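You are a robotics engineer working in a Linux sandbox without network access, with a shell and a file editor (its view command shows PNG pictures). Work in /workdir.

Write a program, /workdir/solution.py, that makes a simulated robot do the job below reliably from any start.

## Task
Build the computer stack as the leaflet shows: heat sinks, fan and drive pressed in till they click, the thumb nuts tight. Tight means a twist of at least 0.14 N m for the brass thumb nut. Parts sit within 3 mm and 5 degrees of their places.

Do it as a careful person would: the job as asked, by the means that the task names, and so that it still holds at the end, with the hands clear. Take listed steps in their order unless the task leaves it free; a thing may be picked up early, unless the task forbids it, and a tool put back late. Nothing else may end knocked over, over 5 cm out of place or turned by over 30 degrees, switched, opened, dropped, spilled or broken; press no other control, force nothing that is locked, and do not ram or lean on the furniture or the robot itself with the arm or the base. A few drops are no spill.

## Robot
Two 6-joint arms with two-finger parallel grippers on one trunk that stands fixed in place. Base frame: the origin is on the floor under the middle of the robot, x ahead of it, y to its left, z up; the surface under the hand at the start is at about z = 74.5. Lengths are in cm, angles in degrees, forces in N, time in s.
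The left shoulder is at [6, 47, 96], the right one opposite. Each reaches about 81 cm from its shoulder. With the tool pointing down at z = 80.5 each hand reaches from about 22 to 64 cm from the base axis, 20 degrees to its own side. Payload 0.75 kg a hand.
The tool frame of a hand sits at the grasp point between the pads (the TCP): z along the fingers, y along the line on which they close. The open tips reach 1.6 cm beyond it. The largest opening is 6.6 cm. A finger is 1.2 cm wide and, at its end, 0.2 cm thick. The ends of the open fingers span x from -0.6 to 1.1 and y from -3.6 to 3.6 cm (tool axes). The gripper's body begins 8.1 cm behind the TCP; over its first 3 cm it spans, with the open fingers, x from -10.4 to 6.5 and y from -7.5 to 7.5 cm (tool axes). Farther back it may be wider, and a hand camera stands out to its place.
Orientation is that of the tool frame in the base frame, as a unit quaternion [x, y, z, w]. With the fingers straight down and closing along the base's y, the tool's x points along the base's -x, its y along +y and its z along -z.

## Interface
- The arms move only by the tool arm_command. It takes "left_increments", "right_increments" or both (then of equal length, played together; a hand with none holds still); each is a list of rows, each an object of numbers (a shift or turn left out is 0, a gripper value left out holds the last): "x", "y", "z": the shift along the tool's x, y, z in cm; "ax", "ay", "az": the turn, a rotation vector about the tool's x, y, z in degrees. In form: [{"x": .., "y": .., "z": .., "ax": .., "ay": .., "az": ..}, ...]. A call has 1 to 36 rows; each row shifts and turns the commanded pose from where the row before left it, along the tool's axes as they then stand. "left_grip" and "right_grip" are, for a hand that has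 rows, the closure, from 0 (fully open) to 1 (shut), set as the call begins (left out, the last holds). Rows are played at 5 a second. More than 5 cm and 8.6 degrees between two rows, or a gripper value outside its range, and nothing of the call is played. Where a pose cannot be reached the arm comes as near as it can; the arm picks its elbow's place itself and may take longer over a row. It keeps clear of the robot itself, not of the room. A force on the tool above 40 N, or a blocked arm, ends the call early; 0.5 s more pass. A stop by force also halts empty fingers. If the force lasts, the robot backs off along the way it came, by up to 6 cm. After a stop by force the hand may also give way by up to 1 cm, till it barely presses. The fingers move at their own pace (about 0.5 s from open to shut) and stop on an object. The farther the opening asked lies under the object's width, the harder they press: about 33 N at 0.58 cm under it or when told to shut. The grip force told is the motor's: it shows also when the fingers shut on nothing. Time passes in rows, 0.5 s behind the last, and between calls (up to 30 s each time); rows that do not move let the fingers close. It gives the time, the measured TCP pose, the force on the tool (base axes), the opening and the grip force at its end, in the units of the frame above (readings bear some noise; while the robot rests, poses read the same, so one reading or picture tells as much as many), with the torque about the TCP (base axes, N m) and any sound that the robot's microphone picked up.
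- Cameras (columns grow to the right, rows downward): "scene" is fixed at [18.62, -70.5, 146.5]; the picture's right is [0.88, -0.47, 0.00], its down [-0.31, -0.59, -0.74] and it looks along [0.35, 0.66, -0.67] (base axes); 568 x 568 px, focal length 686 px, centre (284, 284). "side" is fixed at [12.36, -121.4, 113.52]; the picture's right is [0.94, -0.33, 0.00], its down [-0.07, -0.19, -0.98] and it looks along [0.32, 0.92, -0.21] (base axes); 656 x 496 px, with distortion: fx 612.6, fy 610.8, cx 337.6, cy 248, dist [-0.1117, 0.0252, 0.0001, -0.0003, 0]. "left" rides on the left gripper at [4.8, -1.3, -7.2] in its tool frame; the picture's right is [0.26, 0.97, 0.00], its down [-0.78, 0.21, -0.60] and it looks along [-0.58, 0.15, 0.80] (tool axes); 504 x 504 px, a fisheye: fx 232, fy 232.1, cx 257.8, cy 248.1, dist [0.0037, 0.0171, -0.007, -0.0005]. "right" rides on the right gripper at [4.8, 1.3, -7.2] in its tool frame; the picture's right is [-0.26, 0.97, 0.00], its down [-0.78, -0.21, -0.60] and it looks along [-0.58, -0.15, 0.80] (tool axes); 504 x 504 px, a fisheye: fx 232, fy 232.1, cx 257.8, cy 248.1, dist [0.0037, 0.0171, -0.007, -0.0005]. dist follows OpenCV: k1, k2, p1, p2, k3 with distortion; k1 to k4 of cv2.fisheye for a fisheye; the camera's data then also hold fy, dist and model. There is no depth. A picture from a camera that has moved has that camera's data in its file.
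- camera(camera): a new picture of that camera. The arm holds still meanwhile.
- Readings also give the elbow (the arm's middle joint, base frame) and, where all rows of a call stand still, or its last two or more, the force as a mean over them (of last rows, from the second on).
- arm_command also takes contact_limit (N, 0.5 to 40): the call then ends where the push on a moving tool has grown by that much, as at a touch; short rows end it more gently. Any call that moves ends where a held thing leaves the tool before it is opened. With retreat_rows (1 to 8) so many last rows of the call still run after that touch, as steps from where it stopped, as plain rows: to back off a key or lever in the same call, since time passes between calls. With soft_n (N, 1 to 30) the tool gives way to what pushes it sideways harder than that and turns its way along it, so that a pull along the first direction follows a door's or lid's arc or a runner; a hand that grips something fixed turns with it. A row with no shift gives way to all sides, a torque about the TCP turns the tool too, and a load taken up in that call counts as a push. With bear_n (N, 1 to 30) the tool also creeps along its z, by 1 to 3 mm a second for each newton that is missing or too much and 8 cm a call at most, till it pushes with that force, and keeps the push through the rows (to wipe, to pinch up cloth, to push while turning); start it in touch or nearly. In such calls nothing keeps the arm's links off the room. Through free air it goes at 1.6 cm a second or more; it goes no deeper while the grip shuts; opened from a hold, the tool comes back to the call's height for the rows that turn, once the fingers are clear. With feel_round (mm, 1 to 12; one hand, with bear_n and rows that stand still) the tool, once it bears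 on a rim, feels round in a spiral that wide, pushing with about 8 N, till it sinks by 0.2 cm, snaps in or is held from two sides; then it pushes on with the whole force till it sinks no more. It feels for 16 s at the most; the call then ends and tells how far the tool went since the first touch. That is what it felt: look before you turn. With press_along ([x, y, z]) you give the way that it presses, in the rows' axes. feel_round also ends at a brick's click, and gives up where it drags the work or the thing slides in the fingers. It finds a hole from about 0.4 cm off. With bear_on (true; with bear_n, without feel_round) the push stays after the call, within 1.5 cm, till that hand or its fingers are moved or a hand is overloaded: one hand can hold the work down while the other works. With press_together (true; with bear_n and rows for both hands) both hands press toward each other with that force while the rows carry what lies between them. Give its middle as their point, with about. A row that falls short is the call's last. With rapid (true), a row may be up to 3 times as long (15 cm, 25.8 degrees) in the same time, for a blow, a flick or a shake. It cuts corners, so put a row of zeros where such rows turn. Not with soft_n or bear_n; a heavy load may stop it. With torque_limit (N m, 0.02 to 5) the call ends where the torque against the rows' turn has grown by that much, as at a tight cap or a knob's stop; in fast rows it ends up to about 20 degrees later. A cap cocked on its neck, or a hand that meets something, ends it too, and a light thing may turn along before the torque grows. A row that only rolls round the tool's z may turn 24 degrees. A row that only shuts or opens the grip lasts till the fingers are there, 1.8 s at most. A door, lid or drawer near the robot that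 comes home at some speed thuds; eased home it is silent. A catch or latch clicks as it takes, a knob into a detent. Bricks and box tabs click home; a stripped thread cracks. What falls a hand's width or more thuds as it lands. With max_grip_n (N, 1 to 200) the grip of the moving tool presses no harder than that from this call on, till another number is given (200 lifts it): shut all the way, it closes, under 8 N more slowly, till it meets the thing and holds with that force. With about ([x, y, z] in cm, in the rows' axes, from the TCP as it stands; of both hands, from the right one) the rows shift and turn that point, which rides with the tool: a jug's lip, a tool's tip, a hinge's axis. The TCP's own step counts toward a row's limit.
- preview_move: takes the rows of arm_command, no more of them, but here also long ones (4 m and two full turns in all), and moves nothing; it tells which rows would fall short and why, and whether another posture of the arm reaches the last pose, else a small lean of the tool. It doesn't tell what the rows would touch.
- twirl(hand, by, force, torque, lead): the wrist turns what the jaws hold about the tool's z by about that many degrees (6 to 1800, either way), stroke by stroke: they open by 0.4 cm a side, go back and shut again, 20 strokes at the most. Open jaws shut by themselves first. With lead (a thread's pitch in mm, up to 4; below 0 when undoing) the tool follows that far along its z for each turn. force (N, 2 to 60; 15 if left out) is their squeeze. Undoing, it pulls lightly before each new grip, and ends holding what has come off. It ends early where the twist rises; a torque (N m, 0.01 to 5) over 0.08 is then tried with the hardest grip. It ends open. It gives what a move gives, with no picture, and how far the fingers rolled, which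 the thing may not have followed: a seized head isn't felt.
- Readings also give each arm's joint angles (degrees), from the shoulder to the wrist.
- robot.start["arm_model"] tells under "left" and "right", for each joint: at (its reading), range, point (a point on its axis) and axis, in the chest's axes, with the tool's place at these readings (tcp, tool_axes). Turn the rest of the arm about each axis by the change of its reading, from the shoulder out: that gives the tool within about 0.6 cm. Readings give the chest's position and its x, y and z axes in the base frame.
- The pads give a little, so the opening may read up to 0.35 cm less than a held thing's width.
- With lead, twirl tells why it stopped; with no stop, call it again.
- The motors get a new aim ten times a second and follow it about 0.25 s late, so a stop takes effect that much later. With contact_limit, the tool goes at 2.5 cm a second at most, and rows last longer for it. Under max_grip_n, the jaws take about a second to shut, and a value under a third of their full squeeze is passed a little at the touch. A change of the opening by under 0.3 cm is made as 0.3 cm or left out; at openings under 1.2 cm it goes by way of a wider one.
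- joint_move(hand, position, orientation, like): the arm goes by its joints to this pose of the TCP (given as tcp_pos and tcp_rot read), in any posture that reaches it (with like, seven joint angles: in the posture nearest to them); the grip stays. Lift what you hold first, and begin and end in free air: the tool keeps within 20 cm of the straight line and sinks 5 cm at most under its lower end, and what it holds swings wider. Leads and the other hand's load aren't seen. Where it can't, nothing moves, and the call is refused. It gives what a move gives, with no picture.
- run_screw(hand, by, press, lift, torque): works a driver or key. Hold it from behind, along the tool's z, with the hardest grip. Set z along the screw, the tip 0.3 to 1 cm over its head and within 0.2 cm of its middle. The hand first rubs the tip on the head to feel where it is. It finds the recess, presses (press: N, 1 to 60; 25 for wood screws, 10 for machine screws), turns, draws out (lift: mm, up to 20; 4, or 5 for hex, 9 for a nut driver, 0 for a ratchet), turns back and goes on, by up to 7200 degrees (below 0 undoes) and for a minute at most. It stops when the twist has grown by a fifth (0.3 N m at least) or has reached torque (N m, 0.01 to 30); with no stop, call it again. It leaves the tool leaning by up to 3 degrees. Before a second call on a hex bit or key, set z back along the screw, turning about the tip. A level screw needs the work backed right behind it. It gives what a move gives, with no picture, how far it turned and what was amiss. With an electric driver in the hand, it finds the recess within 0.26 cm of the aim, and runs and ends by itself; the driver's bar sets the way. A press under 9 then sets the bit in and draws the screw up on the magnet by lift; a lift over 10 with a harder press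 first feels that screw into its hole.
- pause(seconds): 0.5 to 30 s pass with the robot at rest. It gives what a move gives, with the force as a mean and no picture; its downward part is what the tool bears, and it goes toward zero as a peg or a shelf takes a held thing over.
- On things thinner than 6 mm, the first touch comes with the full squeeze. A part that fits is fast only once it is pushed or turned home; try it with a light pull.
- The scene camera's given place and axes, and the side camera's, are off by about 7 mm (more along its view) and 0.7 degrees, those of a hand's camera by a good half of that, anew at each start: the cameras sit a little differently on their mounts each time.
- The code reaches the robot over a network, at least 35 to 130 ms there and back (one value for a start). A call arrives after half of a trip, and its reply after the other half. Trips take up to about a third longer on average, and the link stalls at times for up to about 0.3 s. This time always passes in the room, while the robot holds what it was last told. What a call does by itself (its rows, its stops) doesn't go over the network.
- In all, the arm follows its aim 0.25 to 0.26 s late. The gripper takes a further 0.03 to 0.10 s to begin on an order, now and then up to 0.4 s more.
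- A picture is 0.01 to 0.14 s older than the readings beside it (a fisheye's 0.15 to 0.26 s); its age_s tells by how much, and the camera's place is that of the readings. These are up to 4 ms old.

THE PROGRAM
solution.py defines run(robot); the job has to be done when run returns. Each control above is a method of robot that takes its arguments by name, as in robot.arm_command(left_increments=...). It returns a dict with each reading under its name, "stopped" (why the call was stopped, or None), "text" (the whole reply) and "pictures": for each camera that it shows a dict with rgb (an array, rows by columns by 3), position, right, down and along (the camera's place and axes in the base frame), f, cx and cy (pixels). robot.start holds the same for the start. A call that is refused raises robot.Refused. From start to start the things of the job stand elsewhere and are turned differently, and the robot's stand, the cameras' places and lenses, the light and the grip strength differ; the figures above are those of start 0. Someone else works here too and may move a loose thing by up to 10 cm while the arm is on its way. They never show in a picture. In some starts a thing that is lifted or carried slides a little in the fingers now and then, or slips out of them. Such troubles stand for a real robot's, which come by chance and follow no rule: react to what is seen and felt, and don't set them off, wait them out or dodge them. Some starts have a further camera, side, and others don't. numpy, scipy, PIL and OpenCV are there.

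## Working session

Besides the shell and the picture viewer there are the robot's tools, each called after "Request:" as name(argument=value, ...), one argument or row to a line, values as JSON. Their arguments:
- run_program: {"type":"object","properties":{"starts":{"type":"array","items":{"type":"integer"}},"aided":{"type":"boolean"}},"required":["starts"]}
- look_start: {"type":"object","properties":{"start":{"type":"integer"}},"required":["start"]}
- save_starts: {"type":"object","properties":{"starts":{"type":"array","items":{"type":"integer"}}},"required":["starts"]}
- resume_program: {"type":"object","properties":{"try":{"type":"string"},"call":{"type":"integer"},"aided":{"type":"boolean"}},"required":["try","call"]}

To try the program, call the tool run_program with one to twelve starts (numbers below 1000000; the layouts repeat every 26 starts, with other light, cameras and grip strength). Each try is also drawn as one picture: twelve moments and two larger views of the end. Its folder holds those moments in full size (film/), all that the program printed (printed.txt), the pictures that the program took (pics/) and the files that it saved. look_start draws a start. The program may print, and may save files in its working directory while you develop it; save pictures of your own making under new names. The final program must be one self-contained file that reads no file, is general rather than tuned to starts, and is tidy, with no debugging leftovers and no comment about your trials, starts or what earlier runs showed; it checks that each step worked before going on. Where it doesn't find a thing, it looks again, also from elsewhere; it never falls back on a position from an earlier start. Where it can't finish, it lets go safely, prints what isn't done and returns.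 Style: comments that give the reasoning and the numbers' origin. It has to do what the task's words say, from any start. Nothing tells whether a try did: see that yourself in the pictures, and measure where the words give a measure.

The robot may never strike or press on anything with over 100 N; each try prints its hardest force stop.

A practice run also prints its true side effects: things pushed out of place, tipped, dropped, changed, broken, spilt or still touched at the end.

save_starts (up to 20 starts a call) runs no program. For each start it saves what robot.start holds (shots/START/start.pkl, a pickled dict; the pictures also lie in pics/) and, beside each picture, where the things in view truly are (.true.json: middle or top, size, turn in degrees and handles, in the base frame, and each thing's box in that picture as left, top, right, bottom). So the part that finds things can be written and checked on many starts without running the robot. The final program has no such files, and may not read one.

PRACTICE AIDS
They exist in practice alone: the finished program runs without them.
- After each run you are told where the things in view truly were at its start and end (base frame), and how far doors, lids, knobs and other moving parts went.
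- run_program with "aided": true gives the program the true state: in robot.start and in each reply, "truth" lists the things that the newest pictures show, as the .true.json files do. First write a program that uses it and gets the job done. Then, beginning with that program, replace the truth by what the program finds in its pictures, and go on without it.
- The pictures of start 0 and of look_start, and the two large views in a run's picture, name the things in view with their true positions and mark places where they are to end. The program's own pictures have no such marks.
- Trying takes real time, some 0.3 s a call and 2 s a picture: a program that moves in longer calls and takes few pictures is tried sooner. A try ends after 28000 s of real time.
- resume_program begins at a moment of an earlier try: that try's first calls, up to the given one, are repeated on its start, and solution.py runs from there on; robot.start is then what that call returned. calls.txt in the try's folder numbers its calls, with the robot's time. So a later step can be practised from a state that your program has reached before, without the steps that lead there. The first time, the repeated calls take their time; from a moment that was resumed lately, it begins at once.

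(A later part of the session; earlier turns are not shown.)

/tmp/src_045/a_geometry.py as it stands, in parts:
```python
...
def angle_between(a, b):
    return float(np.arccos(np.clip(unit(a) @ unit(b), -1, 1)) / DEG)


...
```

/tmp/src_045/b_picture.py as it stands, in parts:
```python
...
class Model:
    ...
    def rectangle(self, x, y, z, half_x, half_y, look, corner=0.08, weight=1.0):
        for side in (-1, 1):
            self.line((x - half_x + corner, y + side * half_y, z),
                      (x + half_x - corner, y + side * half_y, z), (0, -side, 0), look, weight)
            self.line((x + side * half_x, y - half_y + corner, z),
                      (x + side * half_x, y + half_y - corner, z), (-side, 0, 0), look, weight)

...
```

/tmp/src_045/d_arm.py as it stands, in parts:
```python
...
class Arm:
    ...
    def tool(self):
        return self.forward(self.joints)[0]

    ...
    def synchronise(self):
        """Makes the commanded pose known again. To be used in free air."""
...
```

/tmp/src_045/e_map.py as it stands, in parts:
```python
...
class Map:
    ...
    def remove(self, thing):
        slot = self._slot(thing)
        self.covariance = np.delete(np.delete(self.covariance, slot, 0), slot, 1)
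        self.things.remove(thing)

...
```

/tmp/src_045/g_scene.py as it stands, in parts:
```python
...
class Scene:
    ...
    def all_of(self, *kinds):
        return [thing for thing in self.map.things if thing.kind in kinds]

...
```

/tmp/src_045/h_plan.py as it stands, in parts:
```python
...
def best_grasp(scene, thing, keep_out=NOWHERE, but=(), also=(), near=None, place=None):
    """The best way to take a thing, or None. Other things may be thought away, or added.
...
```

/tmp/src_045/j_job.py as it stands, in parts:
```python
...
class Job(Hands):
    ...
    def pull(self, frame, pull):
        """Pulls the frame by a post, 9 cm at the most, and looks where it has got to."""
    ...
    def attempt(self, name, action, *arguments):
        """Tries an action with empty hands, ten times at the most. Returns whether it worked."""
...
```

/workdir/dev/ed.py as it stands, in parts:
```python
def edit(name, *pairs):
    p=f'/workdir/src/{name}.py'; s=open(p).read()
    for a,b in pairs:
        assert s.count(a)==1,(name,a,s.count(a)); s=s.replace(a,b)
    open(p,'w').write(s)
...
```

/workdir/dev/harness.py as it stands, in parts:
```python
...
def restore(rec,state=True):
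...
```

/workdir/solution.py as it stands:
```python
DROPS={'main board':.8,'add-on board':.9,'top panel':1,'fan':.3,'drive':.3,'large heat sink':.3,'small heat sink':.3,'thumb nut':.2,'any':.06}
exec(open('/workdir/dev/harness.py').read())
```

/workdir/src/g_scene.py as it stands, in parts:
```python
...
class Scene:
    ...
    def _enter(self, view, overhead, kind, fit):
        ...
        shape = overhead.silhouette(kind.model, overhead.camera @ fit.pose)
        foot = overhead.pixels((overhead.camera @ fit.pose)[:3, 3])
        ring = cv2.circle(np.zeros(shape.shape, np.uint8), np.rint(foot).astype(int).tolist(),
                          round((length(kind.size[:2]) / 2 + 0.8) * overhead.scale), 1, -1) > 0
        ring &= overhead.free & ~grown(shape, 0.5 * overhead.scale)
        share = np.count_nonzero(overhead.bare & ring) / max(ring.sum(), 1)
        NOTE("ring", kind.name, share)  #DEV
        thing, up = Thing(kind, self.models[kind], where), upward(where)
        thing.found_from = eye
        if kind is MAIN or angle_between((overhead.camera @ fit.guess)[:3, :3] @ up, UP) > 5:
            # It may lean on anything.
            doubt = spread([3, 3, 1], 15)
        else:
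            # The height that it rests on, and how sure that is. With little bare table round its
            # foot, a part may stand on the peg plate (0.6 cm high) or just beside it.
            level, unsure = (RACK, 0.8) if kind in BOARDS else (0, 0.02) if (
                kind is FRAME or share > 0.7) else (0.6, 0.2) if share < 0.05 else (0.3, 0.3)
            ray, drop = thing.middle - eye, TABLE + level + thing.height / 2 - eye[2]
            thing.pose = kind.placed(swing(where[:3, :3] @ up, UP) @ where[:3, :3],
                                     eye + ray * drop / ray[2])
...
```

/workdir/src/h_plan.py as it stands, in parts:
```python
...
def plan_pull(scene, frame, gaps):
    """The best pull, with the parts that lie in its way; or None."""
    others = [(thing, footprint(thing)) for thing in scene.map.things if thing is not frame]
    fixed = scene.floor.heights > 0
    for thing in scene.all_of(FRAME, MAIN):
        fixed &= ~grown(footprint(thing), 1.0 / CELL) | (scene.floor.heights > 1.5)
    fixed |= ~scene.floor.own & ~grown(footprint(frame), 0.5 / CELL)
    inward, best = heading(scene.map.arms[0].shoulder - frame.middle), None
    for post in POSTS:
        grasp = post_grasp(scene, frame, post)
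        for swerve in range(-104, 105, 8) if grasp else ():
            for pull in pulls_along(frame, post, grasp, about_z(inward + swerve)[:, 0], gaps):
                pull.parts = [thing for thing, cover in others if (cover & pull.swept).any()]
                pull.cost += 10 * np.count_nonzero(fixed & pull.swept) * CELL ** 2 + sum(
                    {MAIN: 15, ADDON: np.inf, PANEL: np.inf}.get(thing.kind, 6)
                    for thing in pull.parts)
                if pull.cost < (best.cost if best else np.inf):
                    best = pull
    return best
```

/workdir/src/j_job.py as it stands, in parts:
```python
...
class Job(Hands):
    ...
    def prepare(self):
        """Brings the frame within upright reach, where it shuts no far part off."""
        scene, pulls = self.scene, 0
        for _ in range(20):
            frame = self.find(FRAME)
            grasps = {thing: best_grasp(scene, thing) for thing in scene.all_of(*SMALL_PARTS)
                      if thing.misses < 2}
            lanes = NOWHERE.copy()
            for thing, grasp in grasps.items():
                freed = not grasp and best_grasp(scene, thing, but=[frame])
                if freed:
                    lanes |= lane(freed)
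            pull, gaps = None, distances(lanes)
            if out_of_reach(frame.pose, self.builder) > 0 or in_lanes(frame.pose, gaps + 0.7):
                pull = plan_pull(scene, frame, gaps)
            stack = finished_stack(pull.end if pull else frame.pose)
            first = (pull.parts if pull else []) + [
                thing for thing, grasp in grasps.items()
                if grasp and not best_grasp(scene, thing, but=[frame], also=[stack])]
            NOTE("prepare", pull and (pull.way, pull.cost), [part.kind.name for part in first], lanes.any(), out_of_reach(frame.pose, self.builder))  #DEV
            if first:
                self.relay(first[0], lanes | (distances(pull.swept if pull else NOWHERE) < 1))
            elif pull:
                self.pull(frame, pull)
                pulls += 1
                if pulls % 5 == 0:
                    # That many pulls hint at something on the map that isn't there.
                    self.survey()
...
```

```bash
cd /workdir && cat src/f_finder.py | sed -n 1,311p
```

```text
# ---------------------------------------------------------------------------
# Finding things that are not on the map yet
# ---------------------------------------------------------------------------

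RACK = 1.2   # the height on which the long boards wait


def disc(radius):
    size = 2 * max(round(radius), 1) + 1
    return cv2.getStructuringElement(cv2.MORPH_ELLIPSE, (size, size))


def grown(mask, radius):
    return cv2.dilate(mask.astype(np.uint8), disc(radius)) > 0


def closed(mask, radius):
    return cv2.morphologyEx(mask.astype(np.uint8), cv2.MORPH_CLOSE, disc(radius)) > 0


def opened(mask, radius):
    return cv2.morphologyEx(mask.astype(np.uint8), cv2.MORPH_OPEN, disc(radius)) > 0


def fill_hull(image, pixels, value=1):
    hull = cv2.convexHull(np.clip(pixels, -5000, 5000).astype(np.float32))
    cv2.fillConvexPoly(image, np.rint(hull * 16).astype(np.int32), value, shift=4)
    return image


class Overhead:
    """A view redrawn as a camera in its place would see it looking straight down.

    Columns run along the base's x and rows along its y. The pixels are sorted
    into classes by their colour relative to the grey table's.
    """

    HALF, FOCAL = 300, 210.0   # to 55 degrees from the vertical, about as fine as the fisheye

    def __init__(self, view, floor=None):
        self.view, self.camera = view, view.camera
        self.eye = self.camera[:3, 3]
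        self.scale = self.FOCAL / (self.eye[2] - TABLE)
        grid = np.indices((2 * self.HALF,) * 2, np.float32)[::-1].transpose(1, 2, 0)
        rays = np.dstack([grid - self.HALF, np.full(grid.shape[:2], -self.FOCAL, np.float32)])
        source = view.picture.project(rays @ self.camera[:3, :3].astype(np.float32))
        self.free = view.picture.is_free(source)
        ground = self.places(grid, 0)
        rgb = view.picture.colours(source).clip(1, 255)
        if view.arm.tint is None:
            # The middle of the table's near side, where the first picture is taken.
            middle = np.abs(ground[..., :2] - (36, 5)).max(-1) < 12
            view.arm.tint = np.median(rgb[self.free & middle], 0)
        hue, saturation, value = cv2.split(cv2.cvtColor(rgb / view.arm.tint, cv2.COLOR_RGB2HSV))
        self.hue = wrap(hue)
        self.grey = self.free & (saturation < 0.13)
        # The white leaflet, which stands beyond x = 56, mustn't set the measure of brightness.
        table = self.grey & (ground[..., 0] < 56)
        self.value = value = value / np.median(value[table | ~table.any()])
        # Shadows are wide and soft, so darkness is judged against a median over 14 cm.
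        coarse = (np.where(self.free, value, 1)[::5, ::5].clip(0, 1.1) * 200).astype(np.uint8)
        around = cv2.resize(cv2.medianBlur(coarse, min(2 * int(1.4 * self.scale) + 1, 61)),
                            value.shape) / 200
        coloured = self.free & (saturation > 0.27) & (saturation * value > 0.12)
        self.classes = {name: coloured & (self.hue > low) & (self.hue <= high)
                        for name, low, high in (("warm", 12, 72), ("red", -18, 12),
                                                ("blue", -170, -125), ("purple", -110, -35))}
        self.classes["dark"] = self.free & (value < 0.62 * around) & ~coloured
        if floor:
            # It is also dark beyond the table's edge.
            self.classes["dark"] &= at_cells(floor.top, ground)
        self.slope = np.dstack([cv2.Sobel(np.log(value + 0.15), -1, *order, scale=1 / 8)
                                for order in ((1, 0), (0, 1))]) * opened(self.free, 2)[..., None]
        self.steepness = np.linalg.norm(self.slope, axis=-1)
        self.classes["striped"] = self._striped() & ~coloured
        self.bare = self._bare()

    def pixels(self, points):
        below = np.maximum(self.eye[2] - points[..., 2:], 1)
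        return self.HALF + self.FOCAL * (points[..., :2] - self.eye[:2]) / below

    def places(self, pixels, height):
        """Where the pixels' rays meet a level above the table."""
        flat = (pixels - self.HALF) / self.FOCAL * (self.eye[2] - TABLE - height) + self.eye[:2]
        return np.concatenate([flat, np.full_like(flat[..., :1], TABLE + height)], -1)

    def _striped(self):
        """Fields of parallel lines, such as the panel's slots."""
        x, y = (self.slope / (self.steepness[..., None] + 0.02)).transpose(2, 0, 1)
        xx, xy, yy = (cv2.GaussianBlur(product, (0, 0), 0.35 * self.scale)
                      for product in (x * x, x * y, y * y))
        aligned = np.hypot(xx - yy, 2 * xy)
        return opened((aligned > 0.6 * (xx + yy)) & (aligned > 0.2), 1.1 * self.scale)

    def _bare(self):
        """Large even areas of the table's colour.

        The white peg plate is too bright for it, or in a shadow, brighter than the table beside it.
        """
        even = self.grey & (cv2.blur(self.steepness, (3, 3)) < 0.035)
        _, labels, stats, _ = cv2.connectedComponentsWithStats(opened(even, 1).astype(np.uint8))
        sizes, bare = stats[1:, cv2.CC_STAT_AREA], np.zeros_like(even)
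        square = np.ones((int(3 * self.scale),) * 2, np.uint8)
        for label in 1 + np.argsort(-sizes)[:np.count_nonzero(sizes > 40 * self.scale ** 2)]:
            area = labels == label
            inner, outer = (mask & (cv2.dilate(other.astype(np.uint8), square) > 0)
                            for mask, other in ((area, bare), (bare, area)))
            stands_out = inner.any() and outer.any() and (
                np.median(self.value[inner]) > 1.14 * np.median(self.value[outer]))
            if 0.5 < np.median(self.value[area]) < 1.2 and not stands_out:
                bare |= area
        return bare

    def silhouette(self, model, where):
        image = np.zeros(self.free.shape, np.uint8)
        for corners in model.corners():
            fill_hull(image, self.pixels(apply(where, corners)))
        return image > 0

    def mask(self, kind, hidden, upset):
        """The pixels of a kind's class, closed over the gaps that fins and sockets leave."""
        gap = 0.6 if kind in (MAIN, ADDON) else 0.25
        # The drive's underside is black.
        mask = self.classes[kind.colour] | self.classes["dark"] & (upset and kind is DRIVE)
        return opened(closed(mask & ~hidden, gap * self.scale), 1).astype(np.uint8)

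    def blobs(self, kind, hidden, upset):
        count, labels, stats, _ = cv2.connectedComponentsWithStats(self.mask(kind, hidden, upset))
        return [Blob(self, labels == label) for label in range(1, count)
                if stats[label, cv2.CC_STAT_AREA] > 0.8 * self.scale ** 2]


class Blob:
    """A patch of one class in an overhead view."""

    def __init__(self, overhead, mask):
        self.overhead, self.mask = overhead, mask
        self.pixels = cv2.findNonZero(mask.astype(np.uint8))[:, 0].astype(np.float32)
        self.hue = np.median(overhead.hue[mask])
        self.hull = cv2.convexHull(self.pixels)[:, 0]
        self.area = cv2.contourArea(self.hull) / overhead.scale ** 2

    def rectangle(self, height):
        """The middle, heading, length and width of the rectangle round it on a level."""
        flat = self.overhead.places(self.hull, height)[:, :2].astype(np.float32)
        middle, sides, angle = cv2.minAreaRect(flat)
        return (np.r_[middle, TABLE + height], angle + 90 * (sides[1] > sides[0]),
                max(sides), min(sides))

    def overlap(self, model, where, visible):
        """Shared over joint area of its hull and a model's visible silhouette."""
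        shape = self.overhead.silhouette(model, where)
        own = fill_hull(np.zeros(shape.shape, np.uint8), self.hull) > 0
        if np.count_nonzero(shape & visible) < 0.7 * np.count_nonzero(shape):
            return 0.0
        return np.count_nonzero(shape & own & visible) / np.count_nonzero((shape | own) & visible)


def frame_guesses(blob):
    """The orange stripe is 13.2 x 0.7 cm; the plate lies to either side of it."""
    middle, yaw, long, wide = blob.rectangle(PLATE_TOP)
    if not (8 < long < 16 and wide < 3):
        return []
    # Brass studs may widen the blob, but most of its pixels are the stripe's.
    along = pose(about_z(yaw), middle)
    across = apply(inverse(along), blob.overhead.places(blob.pixels, PLATE_TOP))[:, 1]
    return [along @ pose(about_z(flip), (0, np.median(across), 0)) @ shift(0, 3.645, -PLATE_TOP)
            for flip in (0, 180)]


def leanings(tilt):
    """The rotations by an angle about eight level axes."""
    return [turn(about_z(way) @ (tilt * DEG, 0, 0)) for way in range(0, 360, 45 if tilt else 360)]


def board_guesses(kind, blob, tilt):
    """The purple board shows whole, the panel by its field of slots (7.3 x 3.3 cm)."""
    middle, yaw, long, wide = blob.rectangle(max(RACK, 5.5 * np.sin(tilt * DEG)))
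    longs, wides = ((9, 15), (4.5, 8)) if kind is ADDON else ((5, 14), (2.2, 7.5))
    if not (longs[0] < long < longs[1] and wides[0] < wide < wides[1]):
        return []
    return [pose(about_z(yaw + flip) @ leaning, middle)
            for flip in range(0, kind.period, 180) for leaning in leanings(tilt)]


def main_guesses(blob, tilt):
    """The main board may lean on something, and may form one blob with a dark neighbour."""
    level = max(0.6, 3.3 * np.sin(tilt * DEG))
    middle, yaw, long, wide = blob.rectangle(level + 0.3)
    if not (6.5 < long < 16 and 3.8 < wide < 12):
        return []
    return [pose(about_z(yaw + spin) @ leaning, middle - 0.3 * UP)
            for spin in range(0, 360, 18) for leaning in leanings(tilt)]


def part_guesses(kind, blob, visible, up=UP, tilt=0):
    """The resting poses whose silhouettes cover the blob best, if they do so well."""
    rest = swing(up, UP)
    width, depth, height = np.abs(rest) @ kind.size
    if not (0.5 * width * depth < blob.area
            < 1.3 * (width * depth + 1.5 * height * np.hypot(width, depth))):
        return []
    moments = cv2.moments(blob.hull)
    middle = blob.overhead.places(np.array([moments["m10"], moments["m01"]]) / moments["m00"],
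                                  (height + width * np.sin(tilt * DEG)) / 2)
    guesses = [kind.placed(about_z(yaw) @ leaning @ rest, middle) for leaning in leanings(tilt)
               for yaw in range(0, max(kind.period, 1) if up[2] else 180, 10)]
    overlaps = np.array([blob.overlap(kind.model, guess, visible) for guess in guesses])
    return [guesses[k] for k in np.argsort(-overlaps)[:12 if tilt else 1] if overlaps[k] > 0.55]


def best_fit(overhead, model, guesses, doubt):
    """The best fit from among some guesses, or None."""
    to_camera = inverse(overhead.camera)
    fits = [Fit(overhead.view.picture, model, to_camera @ guess, in_own_axes(doubt, guess))
            for guess in guesses]
    if len(fits) > 6:
        fits = sorted(fits, key=lambda fit: -fit.candidates(1)[0][0])[:6]
    return max((fit.search() for fit in fits), key=lambda fit: fit.merit, default=None)


def any_rests(kind, middle):
    """Poses about a middle: on each side, level or aslant, and 15 degrees apart."""
    ups = [UP, AXES[0]] + [-UP] * (kind not in SPACERS) + [AXES[1]] * (kind is DRIVE)
    for up in ups:
        yaws = range(0, max(kind.period, 1) if up[2] else 180 if kind in SPACERS else 360, 15)
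        tilts = leanings(0) + leanings(18) * bool(up[2] or kind is not FAN)
        yield [kind.placed(leaning @ about_z(yaw) @ swing(up, UP), middle)
               for yaw in yaws for leaning in tilts]


def fit_to_all(views, model, where, covers):
    """A pose that is known but for its distance in the first view, fitted to all in turn.

    Returns the pose and its mean support in a second round.
    """
    ray = inverse(where)[:3, :3] @ unit(where[:3, 3] - views[0].camera[:3, 3])
    doubt, supports = spread(0.1, 5) + block_diag(np.outer(ray, ray), np.zeros((3, 3))), []
    for view in 2 * [*views[1:], views[0]]:
        to_camera = inverse(view.camera)
        fit = Fit(view.picture, model, to_camera @ where, doubt + spread(0.05, 0.5),
                  [(other, to_camera @ at) for other, at in covers]).search()
        where, doubt = view.camera @ fit.pose, fit.covariance
        supports.append(fit.support)
    return where, np.mean(supports[len(views):])


def face_score(kind, fit):
    """How well the faces that show are patterned or plain as they should be, from -1 to 1."""
    # The brightness varies by under 8 percent along a plain row, and mostly by over 20 across
    # pins. The fan's label is some four times as bright as its frame, its bare hub up to 1.4.
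    limit, scores = 0.55 if kind is FAN else 0.12, []
    for row, normal, patterned in probes(kind):
        points = apply(fit.pose, row)
        pixels = fit.picture.project(points)
        if unit(points[0]) @ fit.pose[:3, :3] @ normal < -0.3 and fit.picture.is_free(pixels).all():
            grey = fit.picture.colours(pixels[None])[0].mean(1)
            roughness = np.sqrt(np.mean((grey[2:] - grey[:-2]) ** 2)) / (grey.mean() + 10)
            scores.append(min(roughness / limit - 1, 1) * (1 if patterned else -1))
    return sum(scores) / (len(scores) + 2)


def other_side_up(view, thing, covers):
    """The pose on another of its sides if that suits a close view clearly better, else None."""
    kind, to_camera = thing.kind, inverse(view.camera)
    if kind is NUT and not thing.lying and to_camera[2, 2] < -0.94:
        # Straight below the camera, its collar drowns in the glare.
        return None
    covers, results = [(model, to_camera @ where) for model, where in covers], []
    yaws = {DRIVE: (0, 90), NUT: (0, 30, 60)}.get(kind, [0])
    for axis, yaw in product(np.roll(AXES, -2, 0), yaws):
        turned = about_z(yaw) @ thing.pose[:3, :3] @ swing(UP, axis)
        rise = (kind.height(upward(pose(turned))) - thing.height) / 2
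        guess = kind.placed(turned, thing.middle + rise * UP)
        fit = Fit(view.picture, TUMBLED[kind], to_camera @ guess,
                  in_own_axes(spread([0.25, 0.25, 0.1], [1, 1, 6]), guess), covers).search()
        results.append((fit.support + 0.4 * face_score(kind, fit), fit.support,
                        at_height(view.camera @ fit.pose, guess[2, 3])))
    NOTE("sides", kind.name, str([round(float(r[0]), 2) for r in results]))  #DEV
    score, support, where = max(results, key=lambda result: result[0])
    return where if score > results[0][0] + 0.04 and support > 0.35 else None


def recognise(kind, model, blob, visible, upset):
    """The best fit of a kind to a blob, or None. An upset part may lie on its side or aslant."""
    if not kind.hues[0] <= blob.hue <= kind.hues[1]:
        return None
    if kind is FRAME:
        rounds, doubt = [frame_guesses(blob)], spread([1.0, 0.3, 0.5], [3, 3, 2])
    elif kind is MAIN:
        rounds, doubt = [main_guesses(blob, tilt) for tilt in (0, 15, 30)], spread(0.6, [6, 6, 4])
    elif kind in BOARDS:
        rounds = [board_guesses(kind, blob, tilt) for tilt in (0, 11, 22, 35)]
        doubt = spread([0.8, 0.4, 0.8], [4, 4, 4])
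    else:
        rests = [(UP, 0), (AXES[0], 0)] + {FAN: [(UP, 24)], DRIVE: [
            (-UP, 0), (AXES[1], 0), (UP, 24)]}.get(kind, [])
        rounds = (part_guesses(kind, blob, visible, *rest) for rest in rests[:5 if upset else 1])
        doubt = spread(0.25, [2.5, 2.5, 7])
    # The likelier poses come first, and a later one has to fit clearly better.
    best, record = None, -np.inf
    for guesses in filter(None, rounds):
        fit = best_fit(blob.overhead, as_it_rests(kind, model, guesses[0]), guesses, doubt)
        # A nut's edges fit it fairly on any side, but only the right one covers its blob.
        overlap = blob.overlap(kind.model, blob.overhead.camera @ fit.pose, visible) if (
            kind is NUT) else 1.0
        if fit.support + 2 * overlap > record + 0.1:
            best, record = fit, fit.support + 2 * overlap
        if fit is best and fit.support > 0.62 and overlap > 0.8:
            break
    return best
```

```bash
cd /workdir && cat dev/st.py | head -50; cat dev/ed.py; grep -n "POST_TOP\s*=\|PANEL_LEVEL\s*=\|^POSTS\|PLATE_TOP\s*=" src/*.py; sed -n '/^class Thing/,/^class Load/p' src/e_map.py | head -70
```

```text
# restores the job's state of a logged run offline: job,R=load(run,n); job.view(n)
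exec(open('/workdir/dev/core.py').read())
def NOTE(tag,*a):
    if tag in SHOW: print(tag,*['sup %.2f exp %.0f sur %.0f'%(x.support,x.expected,x.surprise) if isinstance(x,Fit) else x for x in a])
SHOW=set()
def load(run,n):
    R=Replay(run); job=Job(R); R.link=job.link; R.arms={a.hand:a for a in job.arms}
    S=pickle.load(open(f'/workdir/runs/{run}/states.pkl','rb')); st=pickle.loads(S[max(k for k in S if k<=n)]); sc=job.scene
    for a,d in zip(job.arms,st['arms']): a.__dict__.update(d)
    K={k.name:k for k in KINDS}
    for nm,p,o,m,b in st['things']:
        t=Thing(K[nm],sc.models[K[nm]],p); t.misses,t.setbacks=m,b; sc.map.things.append(t)
    sc.map.covariance=st['cov']; sc.floor=Floor.__new__(Floor); sc.floor.__dict__.update(st['floor']); sc.set_built(st['built'])
    return job,R
def edit(name, *pairs):
    p=f'/workdir/src/{name}.py'; s=open(p).read()
    for a,b in pairs:
        assert s.count(a)==1,(name,a,s.count(a)); s=s.replace(a,b)
    open(p,'w').write(s)
def between(name,a,b,new):
    p=f'/workdir/src/{name}.py'; s=open(p).read(); i=s.index(a); j=s.index(b,i) if b else len(s)
    open(p,'w').write(s[:i]+new+s[j:])
src/c_models.py:7:PLATE_TOP = 1.13
src/c_models.py:8:POST_TOP = 7.42
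src/c_models.py:9:POSTS = [(-5.6, -2.2), (5.6, -2.2), (-5.6, 2.2), (5.6, 2.2)]
src/c_models.py:14:PANEL_LEVEL = ADDON_LEVEL + BOARD + 2.2
class Thing:
    """The frame or a loose part, with its true pose in the base frame."""

    def __init__(self, kind, model, where):
        self.kind, self.model, self.pose = kind, model, where
        self.radius = length(kind.size) / 2
        self.misses = self.setbacks = 0   # views that didn't show it; failed tries to take it
        self.tried = []                   # the tool's poses in those tries
        self.found_from = self.middle     # the camera's place when it was first seen

    @property
    def middle(self):
        return apply(self.pose, self.kind.size[2] / 2 * UP)

    @property
    def height(self):
        return self.kind.height(upward(self.pose))

    @property
    def upright(self):
        return upward(self.pose)[2] > 0

    @property
    def lying(self):
        return upward(self.pose)[2] == 0

    @property
    def level(self):
        """How high over the table its underside is."""
        return self.middle[2] - self.height / 2 - TABLE

    @property
    def on_table(self):
        """Whether it rests on the table itself rather than on the peg plate or the rack."""
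        return self.level < 0.3


class Load:
```

```bash
cd /workdir && cat dev/harness.py | head -150
```

```text
# development harness: solution.py execs this; src is snapshotted at the start of each try
exec(open('/workdir/dev/core.py').read())
sys.path.insert(0,'/workdir/dev'); from rec import Rec
import traceback,resource
os.makedirs('fits',exist_ok=True)
_log=open('notes.txt','w'); _S=dict(n=0,t=0,pic=-1,truth=None,job=None)
def _f(x):
    if isinstance(x,Fit): return 'sup %.2f exp %.0f sur %.0f'%(x.support,x.expected,x.surprise)
    if isinstance(x,float) or isinstance(x,np.floating): return '%.2f'%x
    if isinstance(x,list) and x and isinstance(x[0],Fit): return '(%.2f %.2f)'%(x[0].support,x[1].support)
    if isinstance(x,np.ndarray) and x.shape==(6,): return str(x[:3])+str((x[3:]/DEG).round(1))
    return str(x)
def NOTE(tag,*a):
    if tag=='call':
        r=a[1]; _S['t']=r['time']; extra=[l for l in r['text'].split('\n') if not l.startswith(('left','right','chest','time','truth','stops so far'))]
        if not(extra or r['stopped']): return
        a=(a[0],r['stopped'],' | '.join(extra)[:400])
    rec=_S['rec']; n=len(rec.log)-1
    if tag=='joints':
        pickle.dump((n,)+a,_jl); _jl.flush(); return
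    if tag=='audit':
        if a[1]==len(STEPS) and globals().get('AUDIT'): audit(a[0])
        return
    if tag=='step':
        _states[n]=snapshot(a[0]); pickle.dump(_states,open('states.pkl','wb')); a=a[1:]
    if tag in('load','check') or (tag=='track' and (not a[2] or (a[0]=='frame' and a[1].pose[2,3]<24))):
        try: cv2.imwrite(f'fits/{n:04d}_{tag}_{a[0].replace(" ","")}.jpg',label(draw([a[1]],300,gain=1.3),f'{n} {tag} {a[0][:7]} {a[1].support:.2f}'))
        except Exception as e: pass
    if tag=='check': a=a+(a[1].twist,)
    line=f"{n} t{_S['t']:.0f} {tag} "+' '.join(_f(x) for x in a)
    _log.write(line+'\n'); _log.flush()
_states={}; _jl=open('joints.pkl','wb')
def audit(job):
    arm=job.builder
    def curve(n,d):
        out=[]; j0=arm.reading('joint angles')[-1]
        for k in range(n):
            arm.command=arm.command@pose(about_z(d)); arm._play([{'az':d},{'x':0.},{'x':0.}])
            out.append((j0-arm.reading('joint angles')[-1],arm.reading('wrist_torque')[2]))
            if abs(out[-1][1])>.4: break
        return ' '.join('%.1f:%.2f'%o for o in out)
    for i in range(15,19):
        frame=job.find(FRAME); nut=apply(frame.pose,STEPS[i][1])
        wound=arm.posture(pose(DOWN,nut+(0.55+TIP)*UP)); wound[5]=ROLL_RANGE*DEG; tool=arm.forward(wound)[0]
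        job.travel(arm,at_height(tool,CLEAR),2.9); job.go(arm,shift(z=1.0)@tool,step=1.,learn=.6)
        nut=job.centre_on(nut,.3); NOTE('AUD free',curve(3,1.5)); arm.grip(0)
        NOTE('AUD fwd' if i%2 else 'AUD back',curve(14,1.5 if i%2 else -1.0),arm.opening)
        job.release(arm,2.9,CLEAR-arm.tool[2,3]); job.scene.map.loosen(frame,NUDGE); arm.grip(6.6); job.check_seat(i)
def snapshot(job):
    sc=job.scene
    return pickle.dumps(dict(arms=[{k:getattr(a,k) for k in('offsets','mount','command','bias','tint')} for a in job.arms],
        things=[(t.kind.name,t.pose,t.on_table,t.misses,t.setbacks) for t in sc.map.things],cov=sc.map.covariance,floor=sc.floor.__dict__,
        built=sc.built,hints={k.name:v for k,v in job.hints.items()},active=job.active and job.active.hand,rounds=job.rounds))
def restore(rec,state=True):
    job=Job(rec); job.link.readings=rec.now
    if not state: return job
    S=pickle.load(open(f'/workdir/runs/{RESUME[0]}/states.pkl','rb')); st=pickle.loads(S[max(k for k in S if k<=RESUME[1]+1)]); sc=job.scene
    for a,d in zip(job.arms,st['arms']): a.__dict__.update(d)
    K={k.name:k for k in KINDS}
    for n,p,o,m,b in st['things']:
        t=Thing(K[n],sc.models[K[n]],p); t.misses,t.setbacks=m,b; sc.map.things.append(t)
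    sc.map.covariance=st['cov']; sc.floor=Floor.__new__(Floor); sc.floor.__dict__.update(st['floor'])
    sc.set_built(st['built']); job.hints={K[k]:v for k,v in st['hints'].items()}
    job.active={a.hand:a for a in job.arms}.get(st['active']); job.rounds=st['rounds']
    return job
# practice of the recovery: lets a carried part go at a random point of its way
import random
_rng=random.Random(); _travel,_play=Hands.travel,Arm._play
def _travel2(self,arm,target,opening=None):
    D=globals().get('DROPS'); l=arm.load
    if D and l and not getattr(l,'rolled',0):
        l.rolled=1; done=_S.setdefault('dropped',{})
        _S['drop']=_rng.random()<D.get(l.kind.name,D.get('any',0)) and done.get(l.kind,0)<(l.kind.count+1)//2
        if _S['drop']: done[l.kind]=done.get(l.kind,0)+1
    return _travel(self,arm,target,opening)
def _play2(self,rows,opening=None,**k):
    if _S.get('drop') and self.load and len(rows)>=4:
        _S['drop']=False; n=_rng.randint(1,min(len(rows)-3,20))
        _play(self,rows[:n]); NOTE('DROP',self.load.kind.name,(self.tool@self.load.pose)[:3,3],angle_between((self.tool@self.load.pose)[:3,2],UP))
        _play(self,rows[n:n+3],min(self.opening+0.35,6.6)); _play(self,[{'x':0.}],6.6); _play(self,[{'x':0.}],0)
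        T=self.link.robot.camera(camera='scene').get('truth',[]); NOTE('TRUTH',[(t['centre'],t['tilt']) for t in T if NAMES.get(t['name'],t['name']).endswith(self.load.kind.name)])
        self.guess_command(); return False
    return _play(self,rows,opening,**k)
Hands.travel,Arm._play=_travel2,_play2
_insert=Job.insert; _onto=set()
def _insert2(self,frame,place,entry):
    P=globals().get('ONTO',{}); arm=self.builder; l=arm.load; key=self.scene.built
    if key not in _onto:
        _onto.add(key)
        if _rng.random()<P.get(l.kind.name,P.get('any',0)):
            boards=self.scene.all_of(*BOARDS)
            host=_rng.choice(boards) if boards and (l.kind in BOARDS or _rng.random()<.25) else frame
            hx,hy=(6.4,3.0) if host.kind is not MAIN else (3,2)
            at=apply(host.pose,(_rng.uniform(-hx,hx),_rng.uniform(-hy,hy),0)); at[2]=TABLE+(OVER_POSTS if host is frame else _rng.uniform(4,7))
            tool=shift(*(at-(arm.tool@l.pose)[:3,3]))@arm.tool
            if arm.reaches(tool):
                self.travel(arm,tool); NOTE('DROP',l.kind.name,host.kind.name,at)
                arm._play([{'x':0.}]*2,min(arm.opening+0.35,6.6)); arm._play([{'x':0.}],6.6); arm._play([{'x':0.}],0)
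                T=self.link.robot.camera(camera='scene').get('truth',[]); NOTE('TRUTH',[(t['centre'],t['tilt']) for t in T if NAMES.get(t['name'],t['name']).endswith(l.kind.name)])
                self.go(arm,shift(z=.1)@arm.tool)
    return _insert(self,frame,place,entry)
Job.insert=_insert2
_run=run
def run(robot):
    rec=_S['rec']=Rec(robot)
    if 'RESUME' in globals():
        old=pickle.load(open(f'/workdir/runs/{RESUME[0]}/log.pkl','rb'))[0][2]
        for p in old['pictures'].values(): p['rgb']=cv2.imdecode(p['rgb'],1)[...,::-1]
        rec.now=robot.start; rec.start=old; rec.log=[('start',{},old)]+[('skip',{},{})]*RESUME[1]
    t0=time.time(); c0=time.process_time()
    try: (globals().get('experiment') or _run)(rec)
    except Exception: traceback.print_exc(file=sys.stdout)
    print('calls',len(rec.log),'sim %.0f real %.0f cpu %.0f mem %d'%(_S['t'],time.time()-t0,time.process_time()-c0,resource.getrusage(0).ru_maxrss//1024))
    rec.save()
```

```bash
cd /workdir && cat > /tmp/e1.py <<'EOF'
exec(open('/workdir/dev/ed.py').read())
edit('f_finder',
('''def board_guesses(kind, blob, tilt):''','''def board_guesses(kind, blob, level, tilt):'''),
('''blob.rectangle(max(RACK, 5.5 * np.sin(tilt * DEG)))''','''blob.rectangle(max(level, 5.5 * np.sin(tilt * DEG)))'''),
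('''        rounds = [board_guesses(kind, blob, tilt) for tilt in (0, 11, 22, 35)]
''','''        # One that has fallen may also lie on the posts, or be caught part of the way down them.
        rests = [*product([RACK], (0, 11, 22, 35)), *product((POST_TOP, 6.0, 4.5), (0, 15))]
        rounds = (board_guesses(kind, blob, *rest) for rest in rests[:10 if upset else 4])
'''))
edit('g_scene',
('''        thing.found_from = eye
        if kind is MAIN or angle_between((overhead.camera @ fit.guess)[:3, :3] @ up, UP) > 5:
            # It may lean on anything.
''','''        thing.found_from, guess = eye, overhead.camera @ fit.guess
        if kind is MAIN or angle_between(guess[:3, :3] @ up, UP) > 5 or (
                kind in BOARDS and guess[2, 3] > TABLE + RACK + 1):
            # It may lean or lie on anything.
'''))
edit('j_job',
('''            grasps = {thing: best_grasp(scene, thing) for thing in scene.all_of(*SMALL_PARTS)
                      if thing.misses < 2}
''','''            # The boards wait well away from the frame, unless one has fallen.
            grasps = {thing: best_grasp(scene, thing) for thing in scene.all_of(
                *SMALL_PARTS, *scene.upset & set(BOARDS)) if thing.misses < 2}
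'''),
('''                thing for thing, grasp in grasps.items()
                if grasp and not best_grasp(scene, thing, but=[frame], also=[stack])]
''','''                thing for thing, grasp in grasps.items() if grasp and thing.kind in SMALL_PARTS
                and not best_grasp(scene, thing, but=[frame], also=[stack])]
'''))
edit('h_plan',
('''                pull.parts = [thing for thing, cover in others if (cover & pull.swept).any()]
                pull.cost += 10 * np.count_nonzero(fixed & pull.swept) * CELL ** 2 + sum(
                    {MAIN: 15, ADDON: np.inf, PANEL: np.inf}.get(thing.kind, 6)
                    for thing in pull.parts)
''','''                met = [thing for thing, cover in others if (cover & pull.swept).any()]
                pull.cost += 10 * np.count_nonzero(fixed & pull.swept) * CELL ** 2
                # A long board can't be laid aside. One that has fallen may be brushed past.
                pull.parts = [thing for thing in met if thing.kind not in (ADDON, PANEL)]
                for thing in met:
                    pull.cost += (15 if thing.kind is MAIN else 6) if thing in pull.parts else (
                        40 if thing.kind in scene.upset else np.inf)
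'''))
EOF
python /tmp/e1.py
grep -n "step\|trouble" runs/045_start179/notes.txt | sed -n 8,22p | cut -c1-150; grep -n "step\|trouble\|DROP\|TRUTH" runs/045_start178/notes.txt | tail -22 | cut -c1-170
```

```text
427:212 t369 step 5
491:251 t423 step 6
554:288 t477 step 7
573:304 t500 trouble the add-on board slipped out of the fingers
600:320 t527 trouble the add-on board slipped out of the fingers
919:444 t900 trouble no add-on board can be seen
1275:583 t1274 trouble no add-on board can be seen
1576:700 t1604 trouble no add-on board can be seen
1875:817 t1940 trouble no add-on board can be seen
2172:934 t2281 trouble no add-on board can be seen
2531:1073 t2662 trouble no add-on board can be seen
2823:1190 t3001 trouble no add-on board can be seen
3117:1307 t3347 trouble no add-on board can be seen
3118:1307 t3347 step 7
686:372 t696 TRUTH [([45.0, 32.5, 76.2], 1)]
689:374 t698 trouble the add-on board slipped out of the fingers
745:410 t750 step 8
792:441 t798 step 9
858:489 t876 step 10
891:513 t915 step 11
919:534 t948 step 12
972:572 t1016 step 13
1026:613 t1084 step 14
1038:622 t1100 DROP top panel [40.69 23.17 83.  ] 0.24
1040:626 t1104 TRUTH [([40.3, 22.5, 74.6], 0)]
1043:628 t1106 trouble the top panel slipped out of the fingers
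1051:632 t1114 trouble the top panel can't be reached
1053:632 t1114 trouble the top panel can't be reached
1097:655 t1153 trouble the top panel can't be reached
1099:655 t1153 trouble the top panel can't be reached
1101:655 t1153 trouble the top panel can't be reached
1103:655 t1153 trouble the top panel can't be reached
1148:678 t1204 trouble the top panel can't be reached
1150:678 t1204 trouble the top panel can't be reached
1152:678 t1204 trouble the top panel can't be reached
1153:678 t1204 step 14
```

```bash
cd /workdir && cat > solution.py <<'EOF'
RESUME=('045_start179',320)
def experiment(rec):
    job=restore(rec); sc=job.scene
    for t in sc.all_of(ADDON): sc.map.remove(t)
    sc.upset.add(ADDON); job.hints[ADDON]=job.builder.tool[:3,3]; job.builder.synchronise()
    job.attempt('addon',job.do_step,7)
exec(open('/workdir/dev/harness.py').read())
EOF
sed -n 592,602p runs/045_start179/notes.txt | cut -c1-160; sed -n 319,323p runs/045_start179/calls.txt | cut -c1-150
```

```text
315 t515 load add-on board sup 0.77 exp 360 sur 5 [-0.15 -0.01 -0.03][-1.   0.   0.3] [-0.31  0.02  1.86]
315 t515 seat add-on board 3.27
316 t521 move left [ 0.03  0.02 -0.18] 0.00 [-1.6, 0.9, 1.6] 3.51
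317 t521 track frame sup 0.69 exp 571 sur 3 True
317 t521 load add-on board sup 0.77 exp 359 sur 0 [-0.   -0.    0.01][-0.1 -0.   0. ] [-0.31  0.02  1.87]
318 t525 call arm_command stopped in row 8 (left hand): the held thing left the tool; the commanded pose is now the measured one stopped in row 8 (left hand): t
318 t525 move left [-0.14  0.11 -0.07] 0.00 [-4.2, 2.9, 0.4] 0.00
319 t526 move left [-0.1   0.11 -0.15] 0.00 [-0.4, 0.5, -5.6] 0.00
320 t527 trouble the add-on board slipped out of the fingers
321 t530 move left [-0.12  0.06  0.05] 0.00 [7.1, -4.8, -1.3] 6.57
322 t530 track frame sup 0.33 exp 829 sur 2 False
319 526.2 s arm_command
320 527.0 s joint_move
321 530.3 s arm_command
322 530.4 s camera
323 537.4 s arm_command
```

Request:
resume_program(
  try="045_start179",
  call=320,
  aided=true,
)

```text
start 179: the program ran to its end; ended at 569 s after 31 calls; force stops 0; side effects: none; picture: runs/046_start179/film.png
truly, at the start (base frame, cm): stack frame middle [40.3, 18.9, 78.2], turned 80.0 degrees; main board middle [38.0, 35.0, 76.6], turned -91.0 degrees; add-on board middle [46.8, 40.8, 76.2], turned -75.0 degrees; vented top panel middle [55.7, 43.2, 75.8], turned -75.0 degrees; long spacer middle [57.0, 9.1, 76.0], turned 40.0 degrees; short spacer middle [53.0, 25.9, 75.6], turned 66.0 degrees; long spacer middle [32.4, 7.0, 76.0], turned 46.0 degrees; short spacer middle [49.1, -9.2, 76.2], turned 19.0 degrees; long spacer middle [48.3, -18.8, 76.0], turned 67.0 degrees; short spacer middle [29.6, -2.4, 75.6], turned 66.0 degrees; long spacer middle [53.2, 0.6, 76.0], turned -117.0 degrees; short spacer middle [57.1, -8.3, 75.6], turned 114.0 degrees; large heat sink middle [49.1, 10.8, 75.3], turned 79.0 degrees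; small heat sink middle [33.0, -12.6, 75.2], turned 69.0 degrees; small fan middle [34.4, -7.7, 75.1], turned 167.0 degrees; finned drive middle [28.1, -12.6, 75.1], turned -75.0 degrees
truly, at the end (base frame, cm): stack frame middle [40.3, 19.0, 78.2], turned 80.0 degrees; main board middle [40.3, 19.0, 77.1], turned 80.0 degrees; add-on board middle [40.3, 19.0, 79.1], turned 80.0 degrees; vented top panel middle [55.7, 43.2, 75.8], turned -75.0 degrees; long spacer middle [37.1, 13.9, 77.1], turned -62.0 degrees; short spacer middle [53.0, 25.9, 75.6], turned 66.0 degrees; long spacer middle [41.5, 13.1, 77.1], turned 3.0 degrees; short spacer middle [49.1, -9.2, 76.2], turned 19.0 degrees; long spacer middle [43.4, 24.1, 77.1], turned -167.0 degrees; short spacer middle [29.6, -2.4, 75.6], turned 66.0 degrees; long spacer middle [39.1, 24.8, 77.1], turned 21.0 degrees; short spacer middle [57.1, -8.3, 75.6], turned 114.0 degrees; large heat sink middle [39.1, 18.2, 77.3], turned 170.0 degrees; small heat sink middle [40.7, 22.2, 77.2], turned -100.0 degrees; small fan middle [34.4, -7.7, 75.1], turned 167.0 degrees; finned drive middle [28.1, -12.6, 75.1], turned -75.0 degrees
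calls 352 sim 569 real 31 cpu 8 mem 221
```

```bash
cd /workdir && cat > solution.py <<'EOF'
RESUME=('045_start178',628)
def experiment(rec):
    job=restore(rec); sc=job.scene
    for t in sc.all_of(PANEL): sc.map.remove(t)
    sc.upset.add(PANEL); job.hints[PANEL]=job.builder.tool[:3,3]; job.builder.synchronise()
    job.attempt('panel',job.do_step,14)
exec(open('/workdir/dev/harness.py').read())
EOF
```

```text
(no output)
```

Request:
resume_program(
  try="045_start178",
  call=628,
  aided=true,
)

```text
start 178: the program ran to its end; ended at 1213 s after 57 calls; force stops 0; side effects: none; picture: runs/047_start178/film.png
truly, at the start (base frame, cm): stack frame middle [52.5, 15.8, 78.2], turned -114.0 degrees; main board middle [39.0, 43.2, 76.2], turned 97.0 degrees; add-on board middle [50.7, 37.6, 76.2], turned -94.0 degrees; vented top panel middle [59.9, 36.9, 75.8], turned -94.0 degrees; long spacer middle [41.4, -24.5, 76.0], turned 154.0 degrees; short spacer middle [28.6, 5.3, 75.6], turned 75.0 degrees; long spacer middle [47.2, -5.3, 76.6], turned 41.0 degrees; short spacer middle [33.8, -25.8, 75.6], turned 26.0 degrees; long spacer middle [49.0, 4.1, 76.0], turned 75.0 degrees; short spacer middle [63.9, 2.2, 75.6], turned -162.0 degrees; long spacer middle [40.5, -21.2, 76.0], turned 78.0 degrees; short spacer middle [63.4, -14.2, 75.6], turned 143.0 degrees; large heat sink middle [40.0, 26.6, 75.3], turned -40.0 degrees; small heat sink middle [39.2, -5.5, 75.2], turned -126.0 degrees; small fan middle [41.2, 8.4, 75.1], turned 53.0 degrees; finned drive middle [59.6, 0.2, 75.1], turned -17.0 degrees
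truly, at the end (base frame, cm): stack frame middle [46.5, 15.5, 78.2], turned -136.0 degrees; main board middle [46.6, 15.5, 77.1], turned -136.0 degrees; add-on board middle [46.6, 15.5, 79.1], turned -136.0 degrees; vented top panel middle [46.6, 15.5, 81.1], turned -136.0 degrees; long spacer middle [49.0, 21.0, 77.1], turned -73.0 degrees; short spacer middle [49.0, 21.0, 79.8], turned -105.0 degrees; long spacer middle [44.0, 10.0, 77.1], turned -112.0 degrees; short spacer middle [52.1, 17.8, 79.8], turned 125.0 degrees; long spacer middle [52.0, 17.8, 77.1], turned -165.0 degrees; short spacer middle [41.0, 13.2, 79.8], turned -97.0 degrees; long spacer middle [41.0, 13.2, 77.1], turned 24.0 degrees; short spacer middle [44.0, 10.0, 79.8], turned 93.0 degrees; large heat sink middle [48.0, 15.5, 77.3], turned -136.0 degrees; small heat sink middle [44.4, 13.1, 77.2], turned -135.0 degrees; small fan middle [48.2, 17.1, 79.3], turned -136.0 degrees; finned drive middle [44.6, 13.6, 79.3], turned -136.0 degrees
panel: the top panel has slid in the fingers
panel: the top panel slipped out of the fingers
calls 686 sim 1213 real 138 cpu 21 mem 210
```

```bash
cd /workdir && grep -v " move \| track \| new \| ring " runs/047_start178/notes.txt | cut -c1-190 | head -50
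```

```text
631 t1110 prepare (array([-13.54,  -8.53,   0.  ]), np.float64(48.006529658558776)) [] True -1.71
642 t1134 pulled [-6.49 -3.81  0.04] [-0.36  1.5  -0.  ][ -0.1  -0.1 -13.9]
642 t1134 prepare None [] False -2.64
644 t1144 grasp left top panel [40.61 23.14 74.62] 13.01 0.54
649 t1151 settle 4 0.03 [-0.02 -0.02  0.03]
651 t1154 closed 5.79 5.90 [ 0.03 -0.17  0.01][0.3 0.1 0. ] True
653 t1155 load top panel sup 0.87 exp 278 sur 10 [0.54 0.01 0.11][  0.1 -18.5   0.3] [0.34 0.01 1.83]
653 t1155 seat top panel 0.30
655 t1161 load top panel sup 0.69 exp 275 sur 2 [ 0.47 -0.    0.11][ -0.2 -17.5   0. ] [0.25 0.01 1.95]
655 t1161 trouble the top panel has slid in the fingers
656 t1165 call arm_command stopped in row 8 (left hand): the held thing left the tool; the commanded pose is now the measured one stopped in row 8 (left hand): the held thing left the tool; 
658 t1168 trouble the top panel slipped out of the fingers
662 t1179 grasp left top panel [41.02 23.27 75.18] 7.86 3.03
664 t1183 settle 1 0.04 [0.04 0.01 0.15]
666 t1186 closed 5.76 5.90 [-0.06  0.12 -0.  ][-0.2  0.1 -0.1] True
668 t1188 load top panel sup 0.83 exp 274 sur 26 [-0.05 -0.07 -0.04][-5.  -0.  -0.3] [0.37 0.03 1.12]
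668 t1188 seat top panel 0.06
670 t1190 load top panel sup 0.59 exp 274 sur 11 [-0.   -0.06  0.1 ][-3.   0.   0.1] [0.37 0.03 1.22]
673 t1195 load top panel sup 0.73 exp 274 sur 0 [-0.   -0.01  0.  ][-0.4  0.1 -0. ] [0.37 0.02 1.22]
678 t1201 settle 4 0.10 [-0.08  0.03 -0.07]
680 t1209 gap top panel -0.01 0.17
685 t1213 check top panel sup 0.98 exp 99 sur 0 [-0.06  0.04 -0.02][-0.1  0.1 -0.1]
```

```bash
cd /workdir && sed -n '/    def move/,/    def grip/p' src/d_arm.py | head -70; grep -n "^PANEL\|^ADDON" -A2 src/c_models.py | head; python dev/pv.py 045_start174 2 500 250 $(grep -n "camera" runs/045_start174/calls.txt | awk -F'[: ]' '$2>690{print $2}' | head -2 | tr '\n' ' ') 2>&1 | tail -1
```

```text
    def move(self, *targets, step=4.0, opening=None, push=0.0, learn=0.3):
        """Goes straight from target to target, and at the last pushes down with push N.

        Returns whether the robot played it all. What the joints miss at the end
        goes into the bias with the share learn, which must be 0 in touch.
        """
        joints, aims = self.joints, []
        for target in targets:
            first = joints
            path = list(self.path(first, self.within_reach(target), step))
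            for (share, following), (before, _) in zip(path, [(0, None)] + path):
                direction = np.tanh((following - joints) / (share - before) / (0.2 * DEG))
                joints = following
                force = push * share * (target is targets[-1])
                aims.append(self._aim(joints, direction, -UP * force))
        done = self._play(self._rows(aims) + [{"x": 0.0}], opening)
        NOTE("joints", self.hand, joints, self.joints, direction, self.forward(joints)[1][2], self.bias, push, learn, done)  #DEV
        if done and learn and length((self.forward(joints)[0] - self.tool)[:3, 3]) > 1.3:
            # Friction leaves 0.7 cm at the most, so the robot has cut the way short.
            self.guess_command()
            done = False
        if done:
            self.bias += learn * np.clip(joints - self.joints, -DEG, DEG)
        NOTE("move", self.hand, self.tool[:3, 3] - targets[-1][:3, 3], push, self.reading("force"), self.opening)  #DEV
        return done

    def grip(self, opening):
13:ADDON_LEVEL = PLATE_TOP + 3.0
14:PANEL_LEVEL = ADDON_LEVEL + BOARD + 2.2
15-
16-
--
215:ADDON = Kind("add-on board", addon_model(), (12.8, 5.9, 1.0), 1, 360, "purple")
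216:PANEL = Kind("top panel", panel_model(), (12.8, 5.9, 0.3), 1, 180, "striped")
217-FAN = Kind("fan", fan_model(), (4, 4, 1.2), 1, 90, "dark")
218-DRIVE = Kind("drive", finned_model(1.1, 2.1, 1.2, RED, (5, 0), 0.18), (2.2, 4.2, 1.2), 1, 180,
```

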